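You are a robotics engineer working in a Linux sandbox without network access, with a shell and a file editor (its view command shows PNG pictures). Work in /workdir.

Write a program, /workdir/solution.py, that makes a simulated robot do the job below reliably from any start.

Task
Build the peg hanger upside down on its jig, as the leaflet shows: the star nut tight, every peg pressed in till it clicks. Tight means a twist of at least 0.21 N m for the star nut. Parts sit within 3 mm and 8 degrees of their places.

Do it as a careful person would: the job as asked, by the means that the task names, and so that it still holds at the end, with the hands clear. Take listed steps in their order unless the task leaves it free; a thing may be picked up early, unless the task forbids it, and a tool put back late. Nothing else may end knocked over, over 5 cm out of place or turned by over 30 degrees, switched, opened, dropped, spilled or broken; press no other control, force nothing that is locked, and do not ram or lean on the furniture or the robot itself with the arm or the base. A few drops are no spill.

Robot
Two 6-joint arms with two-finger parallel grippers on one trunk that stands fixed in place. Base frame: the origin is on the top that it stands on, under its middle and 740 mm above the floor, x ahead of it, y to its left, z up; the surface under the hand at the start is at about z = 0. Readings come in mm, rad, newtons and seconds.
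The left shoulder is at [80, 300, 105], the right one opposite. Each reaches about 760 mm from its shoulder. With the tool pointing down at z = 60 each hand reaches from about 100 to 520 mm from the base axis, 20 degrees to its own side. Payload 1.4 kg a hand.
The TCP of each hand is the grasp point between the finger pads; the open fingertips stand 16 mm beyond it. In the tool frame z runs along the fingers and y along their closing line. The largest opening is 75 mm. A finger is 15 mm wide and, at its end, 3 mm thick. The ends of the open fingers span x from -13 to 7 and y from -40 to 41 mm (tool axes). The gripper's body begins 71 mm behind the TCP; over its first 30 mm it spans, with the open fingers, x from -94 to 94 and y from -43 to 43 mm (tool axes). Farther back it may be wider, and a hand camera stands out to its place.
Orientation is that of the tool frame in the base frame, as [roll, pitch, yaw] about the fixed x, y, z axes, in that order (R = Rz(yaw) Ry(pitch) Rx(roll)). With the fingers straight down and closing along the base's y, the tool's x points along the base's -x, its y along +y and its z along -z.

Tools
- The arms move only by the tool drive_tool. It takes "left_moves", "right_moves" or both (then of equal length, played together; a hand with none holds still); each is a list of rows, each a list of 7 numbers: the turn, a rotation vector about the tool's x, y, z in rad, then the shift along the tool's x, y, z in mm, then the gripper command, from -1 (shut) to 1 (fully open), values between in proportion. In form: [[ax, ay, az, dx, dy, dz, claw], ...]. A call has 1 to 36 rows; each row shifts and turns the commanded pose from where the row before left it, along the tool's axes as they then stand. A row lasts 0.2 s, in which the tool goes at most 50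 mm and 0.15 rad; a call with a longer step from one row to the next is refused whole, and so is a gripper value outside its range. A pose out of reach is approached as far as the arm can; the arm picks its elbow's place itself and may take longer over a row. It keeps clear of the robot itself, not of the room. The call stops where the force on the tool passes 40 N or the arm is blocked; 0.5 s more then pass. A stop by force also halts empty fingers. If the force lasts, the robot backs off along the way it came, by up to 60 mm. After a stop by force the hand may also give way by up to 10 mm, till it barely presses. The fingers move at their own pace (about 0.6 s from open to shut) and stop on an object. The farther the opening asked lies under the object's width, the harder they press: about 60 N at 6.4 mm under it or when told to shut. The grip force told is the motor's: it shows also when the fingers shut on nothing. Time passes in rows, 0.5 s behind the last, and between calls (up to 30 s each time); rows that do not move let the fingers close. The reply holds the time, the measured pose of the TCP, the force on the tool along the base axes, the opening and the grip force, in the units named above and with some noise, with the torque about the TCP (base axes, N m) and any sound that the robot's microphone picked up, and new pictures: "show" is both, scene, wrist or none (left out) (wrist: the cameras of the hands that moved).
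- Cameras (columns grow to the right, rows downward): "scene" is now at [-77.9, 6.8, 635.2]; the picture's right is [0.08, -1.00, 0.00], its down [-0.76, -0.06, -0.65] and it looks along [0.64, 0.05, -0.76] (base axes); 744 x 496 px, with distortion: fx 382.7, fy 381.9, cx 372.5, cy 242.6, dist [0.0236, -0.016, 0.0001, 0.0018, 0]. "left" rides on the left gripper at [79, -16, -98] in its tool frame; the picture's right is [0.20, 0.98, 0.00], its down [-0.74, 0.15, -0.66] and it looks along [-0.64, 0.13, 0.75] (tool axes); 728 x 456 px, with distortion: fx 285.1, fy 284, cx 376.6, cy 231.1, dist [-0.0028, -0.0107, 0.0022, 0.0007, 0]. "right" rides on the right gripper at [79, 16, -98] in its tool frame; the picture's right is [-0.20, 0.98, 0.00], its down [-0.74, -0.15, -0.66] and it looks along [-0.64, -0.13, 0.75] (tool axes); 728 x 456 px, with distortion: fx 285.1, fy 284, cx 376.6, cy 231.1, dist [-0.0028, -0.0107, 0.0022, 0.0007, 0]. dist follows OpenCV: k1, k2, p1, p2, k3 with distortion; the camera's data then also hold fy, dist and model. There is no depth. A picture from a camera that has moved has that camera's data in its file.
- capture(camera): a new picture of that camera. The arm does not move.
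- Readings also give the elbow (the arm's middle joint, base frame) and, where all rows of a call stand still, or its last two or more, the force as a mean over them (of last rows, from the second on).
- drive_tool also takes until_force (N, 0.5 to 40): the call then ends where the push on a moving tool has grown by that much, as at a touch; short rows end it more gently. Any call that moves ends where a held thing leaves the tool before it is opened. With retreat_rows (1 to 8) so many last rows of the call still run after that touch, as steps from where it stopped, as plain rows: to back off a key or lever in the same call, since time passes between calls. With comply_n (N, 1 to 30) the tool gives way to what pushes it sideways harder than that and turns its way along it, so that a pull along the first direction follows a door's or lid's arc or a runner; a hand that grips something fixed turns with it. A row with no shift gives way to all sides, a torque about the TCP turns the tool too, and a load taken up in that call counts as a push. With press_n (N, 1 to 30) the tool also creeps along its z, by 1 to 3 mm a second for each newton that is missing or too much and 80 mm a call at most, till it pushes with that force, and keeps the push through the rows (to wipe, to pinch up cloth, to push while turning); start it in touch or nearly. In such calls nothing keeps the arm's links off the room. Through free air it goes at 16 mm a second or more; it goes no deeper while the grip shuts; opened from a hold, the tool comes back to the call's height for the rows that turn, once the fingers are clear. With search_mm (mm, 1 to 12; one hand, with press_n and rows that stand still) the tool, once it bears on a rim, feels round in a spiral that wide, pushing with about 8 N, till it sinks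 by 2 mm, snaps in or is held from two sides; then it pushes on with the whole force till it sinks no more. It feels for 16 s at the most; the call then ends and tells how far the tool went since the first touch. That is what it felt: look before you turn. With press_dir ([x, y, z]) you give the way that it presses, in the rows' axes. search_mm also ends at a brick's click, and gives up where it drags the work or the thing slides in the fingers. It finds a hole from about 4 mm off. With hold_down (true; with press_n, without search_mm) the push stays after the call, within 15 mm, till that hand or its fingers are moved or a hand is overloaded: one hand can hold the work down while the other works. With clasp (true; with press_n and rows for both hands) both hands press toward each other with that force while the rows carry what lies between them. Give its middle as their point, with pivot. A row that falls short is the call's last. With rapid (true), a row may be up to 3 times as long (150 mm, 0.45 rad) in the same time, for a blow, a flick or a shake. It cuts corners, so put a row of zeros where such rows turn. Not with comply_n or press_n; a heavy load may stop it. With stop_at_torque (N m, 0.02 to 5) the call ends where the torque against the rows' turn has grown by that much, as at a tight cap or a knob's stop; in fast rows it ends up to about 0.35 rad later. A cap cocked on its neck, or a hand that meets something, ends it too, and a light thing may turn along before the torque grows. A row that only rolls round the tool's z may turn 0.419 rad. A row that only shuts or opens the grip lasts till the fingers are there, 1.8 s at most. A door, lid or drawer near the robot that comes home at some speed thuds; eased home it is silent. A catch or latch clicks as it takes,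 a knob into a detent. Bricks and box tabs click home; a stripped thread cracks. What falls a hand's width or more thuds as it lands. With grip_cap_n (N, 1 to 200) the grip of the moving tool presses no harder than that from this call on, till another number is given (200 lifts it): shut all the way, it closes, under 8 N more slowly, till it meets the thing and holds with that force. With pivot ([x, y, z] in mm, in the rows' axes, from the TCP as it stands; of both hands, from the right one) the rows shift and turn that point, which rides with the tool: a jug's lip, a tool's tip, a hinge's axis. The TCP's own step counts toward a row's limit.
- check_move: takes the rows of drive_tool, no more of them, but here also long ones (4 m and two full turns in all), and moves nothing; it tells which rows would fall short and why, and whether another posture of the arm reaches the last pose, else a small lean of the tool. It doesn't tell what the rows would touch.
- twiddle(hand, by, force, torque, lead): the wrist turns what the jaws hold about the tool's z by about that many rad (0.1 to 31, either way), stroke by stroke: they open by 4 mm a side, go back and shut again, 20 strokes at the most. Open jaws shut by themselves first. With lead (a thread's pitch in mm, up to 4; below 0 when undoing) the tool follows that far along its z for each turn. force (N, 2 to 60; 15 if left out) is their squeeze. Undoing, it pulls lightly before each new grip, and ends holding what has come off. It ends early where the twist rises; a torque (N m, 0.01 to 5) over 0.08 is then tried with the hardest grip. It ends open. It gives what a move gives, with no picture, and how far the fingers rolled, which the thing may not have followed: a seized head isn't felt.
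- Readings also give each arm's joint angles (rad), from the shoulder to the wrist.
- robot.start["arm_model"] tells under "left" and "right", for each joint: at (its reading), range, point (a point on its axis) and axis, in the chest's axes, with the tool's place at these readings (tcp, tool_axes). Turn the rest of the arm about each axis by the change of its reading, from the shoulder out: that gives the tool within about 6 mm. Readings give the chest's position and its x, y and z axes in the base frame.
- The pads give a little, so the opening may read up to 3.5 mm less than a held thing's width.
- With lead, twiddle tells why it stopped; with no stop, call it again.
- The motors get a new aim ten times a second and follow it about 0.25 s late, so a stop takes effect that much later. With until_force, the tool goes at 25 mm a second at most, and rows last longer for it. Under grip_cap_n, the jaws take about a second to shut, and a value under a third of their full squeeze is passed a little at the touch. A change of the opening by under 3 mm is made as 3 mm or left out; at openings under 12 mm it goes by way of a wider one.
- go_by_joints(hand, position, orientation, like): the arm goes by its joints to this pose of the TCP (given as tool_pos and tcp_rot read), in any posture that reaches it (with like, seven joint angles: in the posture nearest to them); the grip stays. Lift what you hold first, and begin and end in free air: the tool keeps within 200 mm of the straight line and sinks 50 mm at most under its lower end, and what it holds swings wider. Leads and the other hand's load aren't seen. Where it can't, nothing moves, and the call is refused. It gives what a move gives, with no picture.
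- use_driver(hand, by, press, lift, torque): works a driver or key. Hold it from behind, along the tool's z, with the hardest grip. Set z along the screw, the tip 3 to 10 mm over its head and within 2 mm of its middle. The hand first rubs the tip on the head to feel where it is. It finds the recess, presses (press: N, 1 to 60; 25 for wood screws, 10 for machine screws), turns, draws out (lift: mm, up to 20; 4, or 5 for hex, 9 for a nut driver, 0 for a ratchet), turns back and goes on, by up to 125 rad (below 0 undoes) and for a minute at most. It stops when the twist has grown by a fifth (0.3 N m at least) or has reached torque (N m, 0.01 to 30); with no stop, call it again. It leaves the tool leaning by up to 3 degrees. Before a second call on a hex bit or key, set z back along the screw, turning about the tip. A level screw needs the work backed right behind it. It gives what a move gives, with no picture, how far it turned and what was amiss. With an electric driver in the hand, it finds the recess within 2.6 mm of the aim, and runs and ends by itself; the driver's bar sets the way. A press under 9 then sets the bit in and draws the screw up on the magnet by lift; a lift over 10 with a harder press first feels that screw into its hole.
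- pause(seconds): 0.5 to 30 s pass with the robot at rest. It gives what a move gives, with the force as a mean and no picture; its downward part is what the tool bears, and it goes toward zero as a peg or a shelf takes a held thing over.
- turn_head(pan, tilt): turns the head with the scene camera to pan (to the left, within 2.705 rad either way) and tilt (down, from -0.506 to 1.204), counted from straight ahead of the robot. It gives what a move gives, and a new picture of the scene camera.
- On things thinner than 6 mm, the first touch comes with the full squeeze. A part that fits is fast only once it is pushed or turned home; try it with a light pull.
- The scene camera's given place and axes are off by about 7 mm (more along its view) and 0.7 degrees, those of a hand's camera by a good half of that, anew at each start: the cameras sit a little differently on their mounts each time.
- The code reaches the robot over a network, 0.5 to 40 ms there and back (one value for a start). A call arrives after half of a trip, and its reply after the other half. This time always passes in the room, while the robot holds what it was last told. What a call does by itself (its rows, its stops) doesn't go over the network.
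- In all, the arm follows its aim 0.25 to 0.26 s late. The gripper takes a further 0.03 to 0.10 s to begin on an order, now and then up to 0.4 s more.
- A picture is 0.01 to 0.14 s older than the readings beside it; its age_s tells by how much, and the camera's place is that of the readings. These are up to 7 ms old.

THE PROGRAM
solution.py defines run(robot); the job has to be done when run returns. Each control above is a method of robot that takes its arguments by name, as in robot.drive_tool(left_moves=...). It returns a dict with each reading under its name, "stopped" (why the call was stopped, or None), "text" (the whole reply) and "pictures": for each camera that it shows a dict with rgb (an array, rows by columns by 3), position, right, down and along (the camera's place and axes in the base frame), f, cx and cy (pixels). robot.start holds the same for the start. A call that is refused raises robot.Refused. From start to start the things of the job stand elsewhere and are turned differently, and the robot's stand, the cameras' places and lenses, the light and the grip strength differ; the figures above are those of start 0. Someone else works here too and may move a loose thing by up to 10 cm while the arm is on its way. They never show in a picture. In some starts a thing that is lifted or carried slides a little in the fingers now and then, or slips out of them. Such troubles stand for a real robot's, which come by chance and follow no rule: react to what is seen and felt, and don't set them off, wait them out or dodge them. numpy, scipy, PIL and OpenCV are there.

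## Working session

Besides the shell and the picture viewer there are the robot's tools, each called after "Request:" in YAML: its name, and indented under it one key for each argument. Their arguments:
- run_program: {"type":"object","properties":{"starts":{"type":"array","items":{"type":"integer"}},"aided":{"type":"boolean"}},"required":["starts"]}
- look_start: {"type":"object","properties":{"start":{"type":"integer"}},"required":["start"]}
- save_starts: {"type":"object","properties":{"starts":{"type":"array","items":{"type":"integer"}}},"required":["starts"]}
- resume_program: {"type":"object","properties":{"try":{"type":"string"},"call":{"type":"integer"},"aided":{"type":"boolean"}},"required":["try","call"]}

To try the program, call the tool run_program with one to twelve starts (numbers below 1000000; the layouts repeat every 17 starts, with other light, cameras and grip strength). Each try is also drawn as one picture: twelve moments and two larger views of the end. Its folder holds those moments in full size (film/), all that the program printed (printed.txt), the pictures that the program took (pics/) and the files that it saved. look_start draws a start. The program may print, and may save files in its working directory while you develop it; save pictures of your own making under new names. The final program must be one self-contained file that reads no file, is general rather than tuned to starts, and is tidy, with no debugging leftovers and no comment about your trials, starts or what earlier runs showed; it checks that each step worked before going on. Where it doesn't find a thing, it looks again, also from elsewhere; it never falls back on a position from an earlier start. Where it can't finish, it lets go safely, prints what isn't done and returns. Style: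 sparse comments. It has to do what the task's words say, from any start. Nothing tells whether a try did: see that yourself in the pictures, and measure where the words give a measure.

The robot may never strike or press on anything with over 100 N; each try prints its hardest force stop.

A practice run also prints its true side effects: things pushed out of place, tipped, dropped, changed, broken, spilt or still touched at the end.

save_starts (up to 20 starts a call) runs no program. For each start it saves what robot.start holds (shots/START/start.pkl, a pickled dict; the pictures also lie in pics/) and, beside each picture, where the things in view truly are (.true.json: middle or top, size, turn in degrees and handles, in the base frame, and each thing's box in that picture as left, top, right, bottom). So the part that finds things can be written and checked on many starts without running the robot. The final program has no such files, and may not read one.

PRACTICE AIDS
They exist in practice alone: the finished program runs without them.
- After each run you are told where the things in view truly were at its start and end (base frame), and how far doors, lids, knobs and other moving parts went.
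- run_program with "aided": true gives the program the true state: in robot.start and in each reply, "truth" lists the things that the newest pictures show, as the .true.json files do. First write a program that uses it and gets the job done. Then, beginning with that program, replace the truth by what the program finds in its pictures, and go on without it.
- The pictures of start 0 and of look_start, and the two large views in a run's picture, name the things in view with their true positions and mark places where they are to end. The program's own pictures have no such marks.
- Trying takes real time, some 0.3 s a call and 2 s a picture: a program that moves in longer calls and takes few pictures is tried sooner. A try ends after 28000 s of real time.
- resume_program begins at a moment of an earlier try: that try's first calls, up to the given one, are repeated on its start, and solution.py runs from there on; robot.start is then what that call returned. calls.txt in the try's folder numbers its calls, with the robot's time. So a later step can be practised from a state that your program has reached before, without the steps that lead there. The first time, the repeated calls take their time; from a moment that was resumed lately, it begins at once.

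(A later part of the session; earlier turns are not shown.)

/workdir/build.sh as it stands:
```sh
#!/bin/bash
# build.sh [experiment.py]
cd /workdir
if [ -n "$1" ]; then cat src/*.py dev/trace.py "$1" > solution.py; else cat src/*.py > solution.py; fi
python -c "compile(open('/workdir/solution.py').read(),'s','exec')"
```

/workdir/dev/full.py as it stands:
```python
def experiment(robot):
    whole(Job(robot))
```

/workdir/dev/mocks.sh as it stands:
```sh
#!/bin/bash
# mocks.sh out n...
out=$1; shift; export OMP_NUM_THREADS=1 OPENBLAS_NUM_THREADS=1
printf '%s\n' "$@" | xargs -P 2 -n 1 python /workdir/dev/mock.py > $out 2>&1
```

```bash
cd /workdir && ls runs | tail -8; sed -n '/PUT DOWN/,$p' runs/032_start102/trace.txt | sed -n 20,62p | cut -c1-170
```

```text
040_start186
040_start203
041_start169
042_start169
043_start169
044_start102
045_start127
replay
[814]       track miss [-2.8 -0.1 -2.3 -0.0  0.2 -0.0] lead [-1.5 -0.3 -1.5] F [-0.9  1.8 -0.3]
[815]       track miss [-1.0  0.8 -2.0  0.2 -0.0 -0.1] lead [ 0.7 -0.2  0.3] F [-3.3  5.4 -0.8]
[816]       track miss [ 0.4 -0.5  0.5  0.2 -0.0 -0.1] lead [ 1.5 -0.8  1.9] F [-0.9  3.1  1.8]
[817]       track miss [ 0.6 -0.4  0.6  0.2 -0.1  0.0] lead [ 1.2 -0.4  1.4] F [-1.0  1.6  0.1]
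[818]       track miss [ 0.3 -0.5  0.8  0.2 -0.1  0.0] lead [ 0.7 -0.1  0.8] F [ 0.5 -0.9  0.4]
[818]    settle False miss [ 0.4 -0.4  0.7] lag [  1.9  -7.4  16.8 -20.6  -3.1  -1.9]
[819]       track miss [ 0.9 -0.8  1.2 -0.4 -0.1  0.0] lead [0.6 0.1 0.7] F [-0.1 -0.8  1.8]
[820]       track miss [-0.6 -1.8  2.6 -0.7 -0.1 -0.3] lead [0.4 0.3 0.6] F [-2.6  6.7 -0.2]
[821]       track miss [ 1.2 -1.8  5.2 -0.8 -0.2 -0.0] lead [0.4 0.2 0.6] F [0.1 0.3 1.7]
[821]    . dab off [1.31, -2.31, -0.24] F [0.1 0.3 1.7]
[822]       track miss [-0.3  0.7 -2.0  0.2  0.1 -0.0] lead [0.3 0.2 0.5] F [-0.7  1.4 -1.1]
[823]       track miss [-0.2  0.0 -1.6 -0.2  0.1 -0.0] lead [ 0.5 -0.2  1.6] F [-3.8  7.4 -2.1]
[824]       track miss [-1.0  0.2 -1.1  0.1  0.1 -0.0] lead [ 0.6 -0.3  2.9] F [-2.0  4.2 -1.6]
[825]       track miss [ 0.2 -0.4  0.8 -0.0  0.0  0.0] lead [ 1.4 -0.5  3.7] F [-0.5  1.8 -0.8]
[826]       track miss [ 0.3 -0.4  0.9 -0.0  0.0  0.0] lead [ 1.2 -0.2  3.1] F [ 0.5 -1.1 -0.2]
[827]       track miss [ 0.3 -0.4  0.8 -0.0  0.0  0.0] lead [0.9 0.1 2.3] F [-0.3 -0.9 -0.3]
[827]    settle False miss [ 0.3 -0.4  0.8] lag [ 1.0 -8.0  9.6 -9.7  0.5 -3.5]
[828]       track miss [ 0.3 -0.5  2.6 -0.2  0.0  0.0] lead [0.8 0.2 2.3] F [-0.3 -2.0  0.7]
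[829]       track miss [ 0.2 -0.1  4.0 -0.3 -0.0  0.0] lead [0.8 0.3 2.2] F [-0.5 -0.2  0.6]
[830]       track miss [ 0.1 -0.3  5.1 -0.3 -0.0 -0.1] lead [0.7 0.3 2.2] F [-0.5 -0.3  1.2]
[830]    . dab off [0.13, -0.46, -0.35] F [-0.5 -0.3  1.2]
[831]       track miss [ 0.1  0.9 -2.1  0.3 -0.0  0.1] lead [0.7 0.2 2.1] F [ 0.5  0.0 -2.0]
[832]       track miss [ 0.2 -0.3 -1.9 -0.0  0.0 -0.0] lead [ 0.6 -0.4  3.2] F [ 0.3  0.1 -1.4]
[833]       track miss [-0.0  0.6 -0.6  0.0  0.0 -0.0] lead [ 0.4 -0.1  4.7] F [ 0.5  1.1 -1.1]
[834]       track miss [-0.1  0.6 -0.6  0.1  0.0  0.0] lead [ 0.5 -0.6  4.9] F [-1.1  0.4 -1.3]
[835]       track miss [-0.1 -0.3  0.4 -0.0  0.1 -0.0] lead [ 0.6 -1.1  4.9] F [ 0.3  0.8 -2.0]
[835]    settle True miss [-0.2 -0.4  0.4] lag [  0.3 -10.1   2.2  -4.8   1.1  -3.7]
[836]       track miss [ 0.4 -0.6  3.4 -0.1 -0.0  0.0] lead [ 0.7 -1.1  4.8] F [-1.0  1.1  0.4]
[837]       track miss [ 0.9 -1.2  6.2 -0.4 -0.1  0.0] lead [ 0.6 -1.0  4.8] F [-0.2 -1.1  1.1]
[838]       track miss [ 0.7 -1.4  7.0 -0.5 -0.1 -0.1] lead [ 0.7 -1.0  4.7] F [-0.1  0.0  2.1]
[838]    . dab off [0.72, -1.68, 1.49] F [-0.1  0.0  2.1]
[839]       track miss [ 0.5 -1.0 -1.1 -0.3 -0.1 -0.0] lead [ 0.4 -0.1  0.4] F [-0.3 -2.3 -0.8]
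[840]       track miss [ 1.0  0.9 -1.0  0.2  0.1 -0.1] lead [-0.1  0.7  1.3] F [ 2.3 -5.4 -0.1]
[841]       track miss [-0.2  0.6 -0.4  0.3  0.1 -0.2] lead [-0.8 -0.1  2.1] F [ 1.0 -3.3 -0.4]
[842]       track miss [ 0.6 -0.3 -0.3  0.1 -0.1  0.4] lead [-0.5 -0.7  2.4] F [ 0.7 -0.6 -0.1]
[843]       track miss [-0.4  0.7 -1.2 -0.1  0.2 -0.0] lead [-1.0 -0.4  2.5] F [ 1.1 -3.8  0.6]
[843]    settle False miss [-0.6  0.6 -1.2] lag [-3.7 -8.0  0.8 -2.8  5.3 -2.6]
[844]       track miss [-0.4  0.1  1.2 -0.2  0.0  0.0] lead [-0.8 -0.7  2.4] F [ 1.2 -0.7  0.7]
[845]       track miss [-0.6 -0.8  3.4 -0.6 -0.0 -0.1] lead [-0.7 -0.8  2.4] F [ 0.1 -0.6  1.1]
[846]       track miss [-0.1 -1.3  5.5 -0.8 -0.1 -0.1] lead [-0.6 -0.8  2.2] F [ 0.2 -0.5  1.1]
[846]    . dab off [-0.03, -1.74, 0.08] F [ 0.2 -0.5  1.1]
[847]       track miss [ 0.2  0.2 -1.3  0.1 -0.1  0.1] lead [-0.6 -0.8  2.2] F [ 2.9 -8.1 -0.3]
[848]       track miss [-0.1  0.5  0.2 -0.1  0.1 -0.1] lead [-0.7 -0.9  2.9] F [-0.7  2.9 -0.8]
```

```bash
cd /workdir && ./build.sh && python dev/lint.py 2>&1 | tail -20; timeout 570 dev/mocks.sh /tmp/out 16 15 0 8; tail -30 /tmp/out | cut -c1-220
```

```text
unused local middle in resting_places
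unused local .0 in genexpr
unused local merit in drag
unused local .0 in genexpr
unused local obstacles in __init__
unused local rise in swing
unused local z in seats
unused local bar in seats
unused local .0 in genexpr
unused local options in seat_ways
unused local .0 in genexpr
unused local along in askew
unused local .0 in genexpr
unused local keys in look_over
unused local .0 in genexpr
unused local words in finish
unused globals {'grasps_of', 'peg_shape', 'finger_shape', 'run'}
unused attrs set()
unknown attrs set()
long lines [1111] lines 2451
15 0 ok [332.  92.]  bL15 bL45 bL15 DRAGTrue[ 35. -28.] DRAGTrue[ 93. -76.] bL10 dL45 nR30 [L20 120] yL20 yL15 yR50 yR20 rR20 rL15 rL25 rL15 gL25 askew -0.01 calls 571 rows 2459 looks 122 cpu 53
16 0 ok [402. 163.]  bL-20 bL15 bL45 bL45 PUT[ 180. -141.    0.]t0 bL15 PUT[215. 274.   0.]t0 bL-10 DRAGTrue[-59.  54.] dL45 nL25 [L25 120] yL15 yL20 yR50 yL20 rL20 rL25 rL30 rL20 gL25 askew 0.01 calls 598 rows 2491 look
0 0 ok [320.  50.]  bL15 bL10 bL10 bL15 dL20 nR25 [L25 120] yR20 yL35 yR15 yR35 rL20 rR15 rR20 rL50 PUT[ 221. -189.   15.]t0 rL30 gR25 askew 0.02 calls 592 rows 2549 looks 125 cpu 38
8 0 ok [320.  50.]  bL20 bL15 bL5 bL10 dL20 nR30 [L25 120] yR35 yL40 yR25 yR15 rR20 rR15 rR25 rL50 PUT[ 194. -225.   15.]t0 rL30 gR25 askew 0.01 calls 594 rows 2550 looks 127 cpu 36
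```

```bash
cd /workdir && grep -n "grasps_of\|peg_shape\|finger_shape" solution.py | head; sed -n 1111p solution.py; ./build.sh dev/full.py; python -c "
for s in (220,221,222,223,224,225,226,227,228,229,236,237): print(s, s%17, end=' | ')"
```

```text
344:def peg_shape(colour):
381:def finger_shape(side):
393:              stand=stand_shape(), leaflet=leaflet_shape(), **{c: peg_shape(c) for c in PEG_HEIGHT})
394:FINGERS = {side: finger_shape(side) for side in (1, -1)}
1092:def grasps_of(kind):
1116:def odd_grasps_of(kind):
1141:GRASPS = {kind: grasps_of(kind) for kind in COUNT}
1987:        return list(itertools.product(self.arms, GRASPS[part.kind] + odd_grasps_of(part.kind)))
    grasp = Grasp((x, 0, lowest_grip(lean * DEG) - BAR_TOP / 2), heading * DEG, lean * DEG, BAR_TOP if roll % 180 else 16, 2 + abs(side) / 3, 13)
220 16 | 221 0 | 222 1 | 223 2 | 224 3 | 225 4 | 226 5 | 227 6 | 228 7 | 229 8 | 236 15 | 237 16 | 
```

Request:
run_program:
  starts: [220,221,222,223,224,225,226,227,228,229,236,237]

```text
start 220: the program ran to its end; ended at 1278 s after 1113 calls; force stops 1, the hardest at 40 N; side effects: none; picture: runs/046_start220/film.png
truly, at the start (base frame, mm): hanger arm middle [481.0, 301.0, 9.0], turned -68.0 degrees; hanger arm middle [542.0, 402.0, 9.0], turned -70.0 degrees; hanger arm middle [618.0, 433.0, 9.0], turned 140.0 degrees; hanger arm middle [687.0, 460.0, 9.0], turned -32.0 degrees; lock disc middle [739.0, 201.0, 9.0], turned -132.0 degrees; large yellow peg middle [186.0, 49.0, 43.0], turned -115.0 degrees; small red peg middle [208.0, 96.0, 34.0], turned -115.0 degrees; large yellow peg middle [255.0, 74.0, 43.0], turned -115.0 degrees; small red peg middle [164.0, 2.0, 34.0], turned -115.0 degrees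; large yellow peg middle [302.0, 52.0, 43.0], turned -115.0 degrees; small red peg middle [233.0, 27.0, 34.0], turned -115.0 degrees; large yellow peg middle [258.0, -42.0, 43.0], turned -115.0 degrees; small red peg middle [280.0, 5.0, 34.0], turned -115.0 degrees; star nut middle [379.0, -105.0, 17.0], turned -131.0 degrees; green peg middle [211.0, -20.0, 39.0], turned -115.0 degrees; leaflet middle [579.0, -139.0, 133.0], turned -132.0 degrees
truly, at the end (base frame, mm): hanger arm middle [404.0, 74.0, 102.0], turned -90.0 degrees; hanger arm middle [493.0, 163.0, 102.0], turned 0.0 degrees; hanger arm middle [315.0, 163.0, 102.0], turned -180.0 degrees; hanger arm middle [404.0, 251.0, 102.0], turned 90.0 degrees; lock disc middle [404.0, 163.0, 116.0], turned -145.0 degrees; large yellow peg middle [404.0, 73.0, 139.0], turned -90.0 degrees; small red peg middle [404.0, 13.0, 131.0], turned -90.0 degrees; large yellow peg middle [404.0, 252.0, 139.0], turned -90.0 degrees; small red peg middle [554.0, 163.0, 131.0], turned 1.0 degrees; large yellow peg middle [314.0, 163.0, 139.0], turned -1.0 degrees; small red peg middle [405.0, 312.0, 131.0], turned -91.0 degrees; large yellow peg middle [494.0, 163.0, 139.0], turned 0.0 degrees; small red peg middle [254.0, 163.0, 131.0], turned 180.0 degrees; star nut middle [404.0, 163.0, 141.0], turned -119.0 degrees; green peg middle [404.0, 163.0, 182.0], turned -91.0 degrees; hanger hub middle [404.0, 163.0, 72.0], turned -90.0 degrees
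The peg hanger is built.

start 221: the program ran to its end; ended at 1216 s after 1077 calls; force stops 0; side effects: none; picture: runs/046_start221/film.png
truly, at the start (base frame, mm): hanger arm middle [262.0, 235.0, 9.0], turned 8.0 degrees; hanger arm middle [332.0, 318.0, 9.0], turned 25.0 degrees; hanger arm middle [323.0, 397.0, 9.0], turned -178.0 degrees; hanger arm middle [254.0, 465.0, 9.0], turned -10.0 degrees; lock disc middle [459.0, 315.0, 9.0], turned -89.0 degrees; large yellow peg middle [167.0, -239.0, 43.0], turned -92.0 degrees; small red peg middle [169.0, -187.0, 34.0], turned -92.0 degrees; large yellow peg middle [221.0, -189.0, 43.0], turned -92.0 degrees; small red peg middle [165.0, -290.0, 34.0], turned -92.0 degrees; large yellow peg middle [273.0, -191.0, 43.0], turned -92.0 degrees; small red peg middle [219.0, -241.0, 34.0], turned -92.0 degrees; large yellow peg middle [269.0, -295.0, 43.0], turned -92.0 degrees; small red peg middle [271.0, -243.0, 34.0], turned -92.0 degrees; star nut middle [405.0, -138.0, 17.0], turned -66.0 degrees; green peg middle [217.0, -293.0, 39.0], turned -92.0 degrees; peg stand middle [219.0, -241.0, 8.0], turned -92.0 degrees
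truly, at the end (base frame, mm): hanger arm middle [258.0, -13.0, 102.0], turned -134.0 degrees; hanger arm middle [382.0, 114.0, 102.0], turned 46.0 degrees; hanger arm middle [257.0, 114.0, 102.0], turned 135.0 degrees; hanger arm middle [383.0, -12.0, 102.0], turned -44.0 degrees; lock disc middle [320.0, 51.0, 116.0], turned -128.0 degrees; large yellow peg middle [256.0, 114.0, 139.0], turned -45.0 degrees; small red peg middle [214.0, 157.0, 131.0], turned -45.0 degrees; large yellow peg middle [257.0, -13.0, 139.0], turned -134.0 degrees; small red peg middle [425.0, 158.0, 131.0], turned 45.0 degrees; large yellow peg middle [383.0, 115.0, 139.0], turned -134.0 degrees; small red peg middle [215.0, -56.0, 131.0], turned -135.0 degrees; large yellow peg middle [384.0, -12.0, 139.0], turned -45.0 degrees; small red peg middle [427.0, -54.0, 130.0], turned -44.0 degrees; star nut middle [320.0, 51.0, 141.0], turned -134.0 degrees; green peg middle [320.0, 51.0, 182.0], turned -135.0 degrees; peg stand middle [220.0, -240.0, 8.0], turned -93.0 degrees
The peg hanger is built.

start 222: the program ran to its end; ended at 1073 s after 932 calls; force stops 0; side effects: none; picture: runs/046_start222/film.png
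truly, at the start (base frame, mm): hanger arm middle [280.0, 257.0, 9.0], turned -30.0 degrees; hanger arm middle [345.0, 337.0, 9.0], turned 10.0 degrees; hanger arm middle [333.0, 390.0, 9.0], turned 175.0 degrees; hanger arm middle [392.0, 463.0, 9.0], turned -14.0 degrees; lock disc middle [567.0, 253.0, 9.0], turned -100.0 degrees; large yellow peg middle [229.0, -221.0, 43.0], turned -102.0 degrees; small red peg middle [240.0, -170.0, 34.0], turned -102.0 degrees; large yellow peg middle [290.0, -181.0, 43.0], turned -102.0 degrees; small red peg middle [218.0, -272.0, 34.0], turned -102.0 degrees; large yellow peg middle [341.0, -192.0, 43.0], turned -102.0 degrees; small red peg middle [280.0, -232.0, 34.0], turned -102.0 degrees; large yellow peg middle [320.0, -293.0, 43.0], turned -102.0 degrees; small red peg middle [331.0, -243.0, 34.0], turned -102.0 degrees; star nut middle [413.0, -256.0, 17.0], turned -87.0 degrees; green peg middle [269.0, -283.0, 39.0], turned -102.0 degrees; peg stand middle [280.0, -232.0, 8.0], turned -102.0 degrees
truly, at the end (base frame, mm): hanger arm middle [256.0, -12.0, 102.0], turned -135.0 degrees; hanger arm middle [382.0, 112.0, 102.0], turned 45.0 degrees; hanger arm middle [256.0, 114.0, 102.0], turned 134.0 degrees; hanger arm middle [381.0, -13.0, 102.0], turned -45.0 degrees; lock disc middle [319.0, 51.0, 116.0], turned -125.0 degrees; large yellow peg middle [383.0, 113.0, 139.0], turned -136.0 degrees; small red peg middle [426.0, 155.0, 130.0], turned -135.0 degrees; large yellow peg middle [255.0, -13.0, 139.0], turned -135.0 degrees; small red peg middle [212.0, -55.0, 131.0], turned -136.0 degrees; large yellow peg middle [382.0, -14.0, 139.0], turned -45.0 degrees; small red peg middle [424.0, -56.0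, 131.0], turned -45.0 degrees; large yellow peg middle [256.0, 114.0, 139.0], turned -46.0 degrees; small red peg middle [214.0, 157.0, 130.0], turned -46.0 degrees; star nut middle [319.0, 50.0, 141.0], turned -79.0 degrees; green peg middle [319.0, 51.0, 182.0], turned -46.0 degrees; peg stand middle [278.0, -233.0, 8.0], turned -103.0 degrees
Trying again: the hanger arm slipped out of the left hand
The peg hanger is built.

start 223: the program ran to its end; ended at 1065 s after 890 calls; force stops 0; side effects: none; picture: runs/046_start223/film.png
truly, at the start (base frame, mm): hanger arm middle [422.0, 352.0, 9.0], turned 6.0 degrees; hanger arm middle [261.0, 424.0, 9.0], turned -1.0 degrees; hanger arm middle [223.0, 468.0, 9.0], turned -178.0 degrees; hanger arm middle [307.0, 577.0, 9.0], turned 27.0 degrees; lock disc middle [475.0, 436.0, 9.0], turned -106.0 degrees; large yellow peg middle [163.0, -115.0, 43.0], turned -111.0 degrees; small red peg middle [182.0, -67.0, 34.0], turned -111.0 degrees; large yellow peg middle [230.0, -85.0, 43.0], turned -111.0 degrees; small red peg middle [144.0, -164.0, 34.0], turned -111.0 degrees; large yellow peg middle [279.0, -104.0, 43.0], turned -111.0 degrees; small red peg middle [212.0, -134.0, 34.0], turned -111.0 degrees; large yellow peg middle [241.0, -201.0, 43.0], turned -111.0 degrees; small red peg middle [260.0, -152.0, 34.0], turned -111.0 degrees; star nut middle [492.0, -132.0, 17.0], turned -81.0 degrees; green peg middle [193.0, -182.0, 39.0], turned -111.0 degrees; hanger hub middle [320.0, 150.0, 72.0], turned -45.0 degrees
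truly, at the end (base frame, mm): hanger arm middle [384.0, 88.0, 102.0], turned -44.0 degrees; hanger arm middle [384.0, 213.0, 102.0], turned 45.0 degrees; hanger arm middle [257.0, 213.0, 102.0], turned 136.0 degrees; hanger arm middle [257.0, 88.0, 102.0], turned -135.0 degrees; lock disc middle [321.0, 150.0, 116.0], turned -136.0 degrees; large yellow peg middle [257.0, 214.0, 139.0], turned -44.0 degrees; small red peg middle [427.0, 256.0, 131.0], turned -135.0 degrees; large yellow peg middle [257.0, 87.0, 139.0], turned -135.0 degrees; small red peg middle [427.0, 45.0, 131.0], turned -45.0 degrees; large yellow peg middle [384.0, 214.0, 139.0], turned -136.0 degrees; small red peg middle [214.0, 256.0, 131.0], turned -44.0 degrees; large yellow peg middle [384.0, 87.0, 139.0], turned -44.0 degrees; small red peg middle [215.0, 45.0, 131.0], turned -135.0 degrees; star nut middle [320.0, 151.0, 141.0], turned -95.0 degrees; green peg middle [321.0, 150.0, 182.0], turned -135.0 degrees; hanger hub middle [320.0, 151.0, 72.0], turned -45.0 degrees
The peg hanger is built.

start 224: the program ran to its end; ended at 209 s after 169 calls; force stops 0; side effects: none; picture: runs/046_start224/film.png
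truly, at the start (base frame, mm): hanger arm middle [319.0, -109.0, 9.0], turned 2.0 degrees; hanger arm middle [334.0, 24.0, 9.0], turned -1.0 degrees; hanger arm middle [334.0, 79.0, 9.0], turned 178.0 degrees; hanger arm middle [308.0, 180.0, 9.0], turned 0.0 degrees; lock disc middle [460.0, -62.0, 9.0], turned -110.0 degrees; large yellow peg middle [253.0, -540.0, 43.0], turned -80.0 degrees; small red peg middle [243.0, -489.0, 34.0], turned -80.0 degrees; large yellow peg middle [295.0, -479.0, 43.0], turned -80.0 degrees; small red peg middle [262.0, -591.0, 34.0], turned -80.0 degrees; large yellow peg middle [346.0, -470.0, 43.0], turned -80.0 degrees; small red peg middle [304.0, -530.0, 34.0], turned -80.0 degrees; large yellow peg middle [364.0, -572.0, 43.0], turned -80.0 degrees; small red peg middle [355.0, -521.0, 34.0], turned -80.0 degrees; star nut middle [491.0, -453.0, 17.0], turned -107.0 degrees; green peg middle [313.0, -582.0, 39.0], turned -80.0 degrees; peg stand middle [304.0, -530.0, 8.0], turned -80.0 degrees
truly, at the end (base frame, mm): hanger arm middle [319.0, -109.0, 9.0], turned 2.0 degrees; hanger arm middle [383.0, -314.0, 102.0], turned -45.0 degrees; hanger arm middle [258.0, -186.0, 102.0], turned 134.0 degrees; hanger arm middle [384.0, -189.0, 102.0], turned 43.0 degrees; lock disc middle [460.0, -62.0, 9.0], turned -110.0 degrees; large yellow peg middle [253.0, -540.0, 43.0], turned -80.0 degrees; small red peg middle [243.0, -489.0, 34.0], turned -80.0 degrees; large yellow peg middle [295.0, -479.0, 43.0], turned -80.0 degrees; small red peg middle [262.0, -591.0, 34.0], turned -80.0 degrees; large yellow peg middle [346.0, -470.0, 43.0], turned -80.0 degrees; small red peg middle [304.0, -530.0, 34.0], turned -80.0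 degrees; large yellow peg middle [364.0, -572.0, 43.0], turned -80.0 degrees; small red peg middle [355.0, -521.0, 34.0], turned -80.0 degrees; star nut middle [491.0, -453.0, 17.0], turned -107.0 degrees; green peg middle [313.0, -582.0, 39.0], turned -80.0 degrees; hanger hub middle [320.0, -251.0, 72.0], turned -45.0 degrees
Trying again: no hand can get at the hanger arm
Trying again: no hand can get at the hanger arm
Trying again: no hand can get at the hanger arm
Trying again: no hand can get at the hanger arm
Trying again: no hand can get at the hanger arm
Trying again: no hand can get at the hanger arm
Trying again: no hand can get at the hanger arm
Trying again: no hand can get at the hanger arm
Trying again: no hand can get at the hanger arm
Trying again: no hand can get at the hanger arm
Trying again: no hand can get at the hanger arm
Not done: hanger arm, lock disc, star nut, tightening the star nut, yellow peg, yellow peg, yellow peg, yellow peg, red peg, red peg, red peg, red peg, green peg, setting the hanger square on its jig

start 225: the program ran to its end; ended at 1069 s after 972 calls; force stops 0; side effects: none; picture: runs/046_start225/film.png
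truly, at the start (base frame, mm): hanger arm middle [276.0, 231.0, 9.0], turned -4.0 degrees; hanger arm middle [271.0, 300.0, 9.0], turned 26.0 degrees; hanger arm middle [311.0, 391.0, 9.0], turned -170.0 degrees; hanger arm middle [303.0, 484.0, 9.0], turned 23.0 degrees; lock disc middle [466.0, 240.0, 9.0], turned -64.0 degrees; large yellow peg middle [169.0, -272.0, 43.0], turned -72.0 degrees; small red peg middle [153.0, -222.0, 34.0], turned -72.0 degrees; large yellow peg middle [203.0, -207.0, 43.0], turned -72.0 degrees; small red peg middle [185.0, -321.0, 34.0], turned -72.0 degrees; large yellow peg middle [253.0, -191.0, 43.0], turned -72.0 degrees; small red peg middle [219.0, -256.0, 34.0], turned -72.0 degrees; large yellow peg middle [284.0, -290.0, 43.0], turned -72.0 degrees; small red peg middle [268.0, -240.0, 34.0], turned -72.0 degrees; star nut middle [418.0, -255.0, 17.0], turned -73.0 degrees; green peg middle [234.0, -306.0, 39.0], turned -72.0 degrees; peg stand middle [219.0, -256.0, 8.0], turned -72.0 degrees
truly, at the end (base frame, mm): hanger arm middle [257.0, -13.0, 102.0], turned -135.0 degrees; hanger arm middle [383.0, 114.0, 102.0], turned 45.0 degrees; hanger arm middle [258.0, 113.0, 102.0], turned 135.0 degrees; hanger arm middle [383.0, -12.0, 102.0], turned -44.0 degrees; lock disc middle [320.0, 50.0, 116.0], turned -46.0 degrees; large yellow peg middle [383.0, -13.0, 139.0], turned -44.0 degrees; small red peg middle [215.0, 156.0, 130.0], turned -45.0 degrees; large yellow peg middle [257.0, -13.0, 139.0], turned -134.0 degrees; small red peg middle [215.0, -56.0, 131.0], turned 47.0 degrees; large yellow peg middle [257.0, 114.0, 139.0], turned -45.0 degrees; small red peg middle [426.0, 157.0, 130.0], turned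 46.0 degrees; large yellow peg middle [384.0, 114.0, 139.0], turned 46.0 degrees; small red peg middle [426.0, -55.0, 130.0], turned -44.0 degrees; star nut middle [320.0, 50.0, 141.0], turned -48.0 degrees; green peg middle [321.0, 51.0, 182.0], turned 45.0 degrees; peg stand middle [218.0, -256.0, 8.0], turned -73.0 degrees
The peg hanger is built.

start 226: the program ran to its end; ended at 1112 s after 952 calls; force stops 0; side effects: none; picture: runs/046_start226/film.png
truly, at the start (base frame, mm): hanger arm middle [208.0, 150.0, 9.0], turned 3.0 degrees; hanger arm middle [216.0, 213.0, 9.0], turned -3.0 degrees; hanger arm middle [319.0, 277.0, 9.0], turned 174.0 degrees; hanger arm middle [338.0, 383.0, 9.0], turned 0.0 degrees; lock disc middle [454.0, 196.0, 9.0], turned -90.0 degrees; large yellow peg middle [250.0, -336.0, 43.0], turned -72.0 degrees; small red peg middle [234.0, -286.0, 34.0], turned -72.0 degrees; large yellow peg middle [284.0, -271.0, 43.0], turned -72.0 degrees; small red peg middle [265.0, -385.0, 34.0], turned -72.0 degrees; large yellow peg middle [333.0, -255.0, 43.0], turned -72.0 degrees; small red peg middle [299.0, -320.0, 34.0], turned -72.0 degrees; large yellow peg middle [365.0, -354.0, 43.0], turned -72.0 degrees; small red peg middle [349.0, -305.0, 34.0], turned -72.0 degrees; star nut middle [459.0, -256.0, 17.0], turned -108.0 degrees; green peg middle [315.0, -370.0, 39.0], turned -72.0 degrees; peg stand middle [299.0, -320.0, 8.0], turned -72.0 degrees
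truly, at the end (base frame, mm): hanger arm middle [382.0, 12.0, 102.0], turned 45.0 degrees; hanger arm middle [256.0, -112.0, 102.0], turned -135.0 degrees; hanger arm middle [257.0, 14.0, 102.0], turned 135.0 degrees; hanger arm middle [382.0, -113.0, 102.0], turned -45.0 degrees; lock disc middle [319.0, -50.0, 116.0], turned -114.0 degrees; large yellow peg middle [255.0, -113.0, 139.0], turned 45.0 degrees; small red peg middle [213.0, -155.0, 131.0], turned 45.0 degrees; large yellow peg middle [383.0, -114.0, 139.0], turned -45.0 degrees; small red peg middle [426.0, 55.0, 131.0], turned 46.0 degrees; large yellow peg middle [256.0, 14.0, 139.0], turned -46.0 degrees; small red peg middle [425.0, -156.0, 131.0], turned -44.0 degrees; large yellow peg middle [383.0, 12.0, 139.0], turned 46.0 degrees; small red peg middle [214.0, 57.0, 131.0], turned -44.0 degrees; star nut middle [319.0, -50.0, 141.0], turned -152.0 degrees; green peg middle [319.0, -50.0, 182.0], turned -45.0 degrees; peg stand middle [298.0, -321.0, 8.0], turned -73.0 degrees
The peg hanger is built.

start 227: the program ran to its end; ended at 1026 s after 901 calls; force stops 0; side effects: none; picture: runs/046_start227/film.png
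truly, at the start (base frame, mm): hanger arm middle [281.0, 243.0, 9.0], turned -3.0 degrees; hanger arm middle [240.0, 293.0, 9.0], turned -9.0 degrees; hanger arm middle [273.0, 380.0, 9.0], turned 170.0 degrees; hanger arm middle [229.0, 466.0, 9.0], turned -17.0 degrees; lock disc middle [466.0, 314.0, 9.0], turned -110.0 degrees; large yellow peg middle [245.0, -226.0, 43.0], turned -55.0 degrees; small red peg middle [215.0, -184.0, 34.0], turned -55.0 degrees; large yellow peg middle [258.0, -154.0, 43.0], turned -55.0 degrees; small red peg middle [275.0, -269.0, 34.0], turned -55.0 degrees; large yellow peg middle [300.0, -124.0, 43.0], turned -55.0 degrees; small red peg middle [288.0, -196.0, 34.0], turned -55.0 degrees; large yellow peg middle [360.0, -209.0, 43.0], turned -55.0 degrees; small red peg middle [330.0, -166.0, 34.0], turned -55.0 degrees; star nut middle [532.0, -146.0, 17.0], turned -79.0 degrees; green peg middle [318.0, -239.0, 39.0], turned -55.0 degrees; peg stand middle [288.0, -196.0, 8.0], turned -55.0 degrees
truly, at the end (base frame, mm): hanger arm middle [383.0, 113.0, 102.0], turned 45.0 degrees; hanger arm middle [258.0, -13.0, 102.0], turned -134.0 degrees; hanger arm middle [258.0, 114.0, 102.0], turned 135.0 degrees; hanger arm middle [384.0, -13.0, 102.0], turned -44.0 degrees; lock disc middle [321.0, 51.0, 116.0], turned -147.0 degrees; large yellow peg middle [384.0, 114.0, 139.0], turned 45.0 degrees; small red peg middle [426.0, 156.0, 131.0], turned 46.0 degrees; large yellow peg middle [385.0, -14.0, 139.0], turned -45.0 degrees; small red peg middle [216.0, -57.0, 131.0], turned 46.0 degrees; large yellow peg middle [257.0, 114.0, 139.0], turned -45.0 degrees; small red peg middle [428.0, -55.0, 131.0], turned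 -44.0 degrees; large yellow peg middle [258.0, -14.0, 139.0], turned 46.0 degrees; small red peg middle [215.0, 157.0, 130.0], turned -45.0 degrees; star nut middle [321.0, 50.0, 141.0], turned -74.0 degrees; green peg middle [320.0, 50.0, 182.0], turned -46.0 degrees; peg stand middle [288.0, -198.0, 8.0], turned -56.0 degrees
The peg hanger is built.

start 228: the program ran to its end; ended at 999 s after 898 calls; force stops 0; side effects: none; picture: runs/046_start228/film.png
truly, at the start (base frame, mm): hanger arm middle [216.0, 136.0, 9.0], turned -3.0 degrees; hanger arm middle [248.0, 187.0, 9.0], turned -9.0 degrees; hanger arm middle [364.0, 300.0, 9.0], turned -177.0 degrees; hanger arm middle [356.0, 367.0, 9.0], turned 13.0 degrees; lock disc middle [469.0, 203.0, 9.0], turned -119.0 degrees; large yellow peg middle [267.0, -288.0, 43.0], turned -111.0 degrees; small red peg middle [286.0, -240.0, 34.0], turned -111.0 degrees; large yellow peg middle [335.0, -259.0, 43.0], turned -111.0 degrees; small red peg middle [248.0, -337.0, 34.0], turned -111.0 degrees; large yellow peg middle [383.0, -277.0, 43.0], turned -111.0 degrees; small red peg middle [316.0, -307.0, 34.0], turned -111.0 degrees; large yellow peg middle [345.0, -374.0, 43.0], turned -111.0 degrees; small red peg middle [364.0, -326.0, 34.0], turned -111.0 degrees; star nut middle [498.0, -335.0, 17.0], turned -64.0 degrees; green peg middle [297.0, -356.0, 39.0], turned -111.0 degrees; peg stand middle [316.0, -307.0, 8.0], turned -111.0 degrees
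truly, at the end (base frame, mm): hanger arm middle [382.0, 13.0, 102.0], turned 45.0 degrees; hanger arm middle [256.0, -112.0, 102.0], turned -136.0 degrees; hanger arm middle [258.0, 14.0, 102.0], turned 134.0 degrees; hanger arm middle [383.0, -113.0, 102.0], turned -45.0 degrees; lock disc middle [320.0, -50.0, 116.0], turned -148.0 degrees; large yellow peg middle [255.0, -112.0, 139.0], turned -135.0 degrees; small red peg middle [426.0, 56.0, 131.0], turned -137.0 degrees; large yellow peg middle [383.0, 13.0, 139.0], turned -133.0 degrees; small red peg middle [213.0, -154.0, 131.0], turned -135.0 degrees; large yellow peg middle [257.0, 15.0, 139.0], turned -46.0 degrees; small red peg middle [426.0, -156.0, 131.0], turned -44.0 degrees; large yellow peg middle [383.0, -114.0, 139.0], turned -44.0 degrees; small red peg middle [215.0, 58.0, 131.0], turned -45.0 degrees; star nut middle [320.0, -50.0, 141.0], turned -53.0 degrees; green peg middle [320.0, -49.0, 182.0], turned -45.0 degrees; peg stand middle [317.0, -308.0, 8.0], turned -112.0 degrees
The peg hanger is built.

start 229: the program ran to its end; ended at 1258 s after 1172 calls; force stops 0; side effects: none; picture: runs/046_start229/film.png
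truly, at the start (base frame, mm): hanger arm middle [311.0, 229.0, 9.0], turned -11.0 degrees; hanger arm middle [397.0, 297.0, 9.0], turned 0.0 degrees; hanger arm middle [221.0, 354.0, 9.0], turned 153.0 degrees; hanger arm middle [312.0, 477.0, 9.0], turned -21.0 degrees; lock disc middle [542.0, 284.0, 9.0], turned -115.0 degrees; large yellow peg middle [182.0, -275.0, 43.0], turned -103.0 degrees; small red peg middle [194.0, -225.0, 34.0], turned -103.0 degrees; large yellow peg middle [245.0, -237.0, 43.0], turned -103.0 degrees; small red peg middle [171.0, -326.0, 34.0], turned -103.0 degrees; large yellow peg middle [296.0, -248.0, 43.0], turned -103.0 degrees; small red peg middle [233.0, -287.0, 34.0], turned -103.0 degrees; large yellow peg middle [272.0, -350.0, 43.0], turned -103.0 degrees; small red peg middle [284.0, -299.0, 34.0], turned -103.0 degrees; star nut middle [465.0, -114.0, 17.0], turned -110.0 degrees; green peg middle [221.0, -338.0, 39.0], turned -103.0 degrees; peg stand middle [233.0, -287.0, 8.0], turned -103.0 degrees
truly, at the end (base frame, mm): hanger arm middle [383.0, -12.0, 102.0], turned -44.0 degrees; hanger arm middle [382.0, 114.0, 102.0], turned 46.0 degrees; hanger arm middle [257.0, 114.0, 102.0], turned 135.0 degrees; hanger arm middle [256.0, -13.0, 102.0], turned -135.0 degrees; lock disc middle [320.0, 51.0, 116.0], turned -158.0 degrees; large yellow peg middle [256.0, -13.0, 139.0], turned -134.0 degrees; small red peg middle [426.0, -55.0, 131.0], turned -44.0 degrees; large yellow peg middle [257.0, 114.0, 139.0], turned -45.0 degrees; small red peg middle [424.0, 158.0, 131.0], turned 46.0 degrees; large yellow peg middle [382.0, 115.0, 139.0], turned -137.0 degrees; small red peg middle [214.0, -56.0,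 131.0], turned -134.0 degrees; large yellow peg middle [383.0, -13.0, 139.0], turned -44.0 degrees; small red peg middle [215.0, 157.0, 130.0], turned -46.0 degrees; star nut middle [320.0, 50.0, 141.0], turned -135.0 degrees; green peg middle [320.0, 51.0, 182.0], turned -135.0 degrees; peg stand middle [232.0, -288.0, 8.0], turned -103.0 degrees
Trying again: the yellow peg does not click in
Trying again: the red peg does not go into the stand
The peg hanger is built.

start 236: the program ran to its end; ended at 1189 s after 1013 calls; force stops 0; side effects: none; picture: runs/046_start236/film.png
truly, at the start (base frame, mm): hanger arm middle [523.0, 191.0, 9.0], turned -44.0 degrees; hanger arm middle [377.0, 271.0, 9.0], turned -39.0 degrees; hanger arm middle [636.0, 281.0, 9.0], turned 136.0 degrees; hanger arm middle [563.0, 241.0, 9.0], turned -39.0 degrees; lock disc middle [674.0, 125.0, 9.0], turned -131.0 degrees; large yellow peg middle [125.0, -61.0, 43.0], turned -102.0 degrees; small red peg middle [136.0, -10.0, 34.0], turned -102.0 degrees; large yellow peg middle [187.0, -20.0, 43.0], turned -102.0 degrees; small red peg middle [115.0, -112.0, 34.0], turned -102.0 degrees; large yellow peg middle [238.0, -31.0, 43.0], turned -102.0 degrees; small red peg middle [176.0, -71.0, 34.0], turned -102.0 degrees; large yellow peg middle [217.0, -133.0, 43.0], turned -102.0 degrees; small red peg middle [227.0, -82.0, 34.0], turned -102.0 degrees; star nut middle [257.0, -214.0, 17.0], turned -144.0 degrees; green peg middle [166.0, -122.0, 39.0], turned -102.0 degrees; hanger hub middle [332.0, 92.0, 72.0], turned -90.0 degrees
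truly, at the end (base frame, mm): hanger arm middle [331.0, 4.0, 102.0], turned -90.0 degrees; hanger arm middle [333.0, 181.0, 102.0], turned 89.0 degrees; hanger arm middle [244.0, 93.0, 102.0], turned 180.0 degrees; hanger arm middle [421.0, 92.0, 102.0], turned 0.0 degrees; lock disc middle [331.0, 93.0, 116.0], turned -161.0 degrees; large yellow peg middle [422.0, 92.0, 139.0], turned 0.0 degrees; small red peg middle [482.0, 92.0, 130.0], turned 1.0 degrees; large yellow peg middle [333.0, 182.0, 139.0], turned -91.0 degrees; small red peg middle [183.0, 94.0, 131.0], turned -179.0 degrees; large yellow peg middle [331.0, 3.0, 139.0], turned -90.0 degrees; small red peg middle [334.0, 242.0, 131.0], turned -91.0 degrees; large yellow peg middle [243.0, 93.0, 139.0], turned 0.0 degrees; small red peg middle [331.0, -57.0, 131.0], turned -89.0 degrees; star nut middle [332.0, 92.0, 141.0], turned 160.0 degrees; green peg middle [332.0, 92.0, 182.0], turned -91.0 degrees; hanger hub middle [332.0, 92.0, 72.0], turned -91.0 degrees
The peg hanger is built.

start 237: the program ran to its end; ended at 1263 s after 1072 calls; force stops 0; side effects: none; picture: runs/046_start237/film.png
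truly, at the start (base frame, mm): hanger arm middle [481.0, 301.0, 9.0], turned -68.0 degrees; hanger arm middle [542.0, 402.0, 9.0], turned -70.0 degrees; hanger arm middle [618.0, 433.0, 9.0], turned 140.0 degrees; hanger arm middle [687.0, 460.0, 9.0], turned -32.0 degrees; lock disc middle [739.0, 201.0, 9.0], turned -132.0 degrees; large yellow peg middle [186.0, 49.0, 43.0], turned -115.0 degrees; small red peg middle [208.0, 96.0, 34.0], turned -115.0 degrees; large yellow peg middle [255.0, 74.0, 43.0], turned -115.0 degrees; small red peg middle [164.0, 2.0, 34.0], turned -115.0 degrees; large yellow peg middle [302.0, 52.0, 43.0], turned -115.0 degrees; small red peg middle [233.0, 27.0, 34.0], turned -115.0 degrees; large yellow peg middle [258.0, -42.0, 43.0], turned -115.0 degrees; small red peg middle [280.0, 5.0, 34.0], turned -115.0 degrees; star nut middle [379.0, -105.0, 17.0], turned -131.0 degrees; green peg middle [211.0, -20.0, 39.0], turned -115.0 degrees; leaflet middle [579.0, -139.0, 133.0], turned -132.0 degrees
truly, at the end (base frame, mm): hanger arm middle [402.0, 74.0, 102.0], turned -90.0 degrees; hanger arm middle [492.0, 162.0, 102.0], turned 0.0 degrees; hanger arm middle [314.0, 164.0, 102.0], turned -180.0 degrees; hanger arm middle [404.0, 252.0, 102.0], turned 91.0 degrees; lock disc middle [403.0, 164.0, 116.0], turned -169.0 degrees; large yellow peg middle [402.0, 73.0, 139.0], turned -90.0 degrees; small red peg middle [403.0, 13.0, 130.0], turned -90.0 degrees; large yellow peg middle [313.0, 164.0, 139.0], turned -1.0 degrees; small red peg middle [553.0, 162.0, 131.0], turned 0.0 degrees; large yellow peg middle [404.0, 253.0, 139.0], turned 90.0 degrees; small red peg middle [253.0, 164.0, 131.0], turned -180.0 degrees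; large yellow peg middle [493.0, 162.0, 139.0], turned 0.0 degrees; small red peg middle [403.0, 313.0, 131.0], turned -90.0 degrees; star nut middle [403.0, 163.0, 141.0], turned -134.0 degrees; green peg middle [403.0, 163.0, 182.0], turned -92.0 degrees; hanger hub middle [403.0, 163.0, 72.0], turned -92.0 degrees
Trying again: the red peg does not click in
The peg hanger is built.
```

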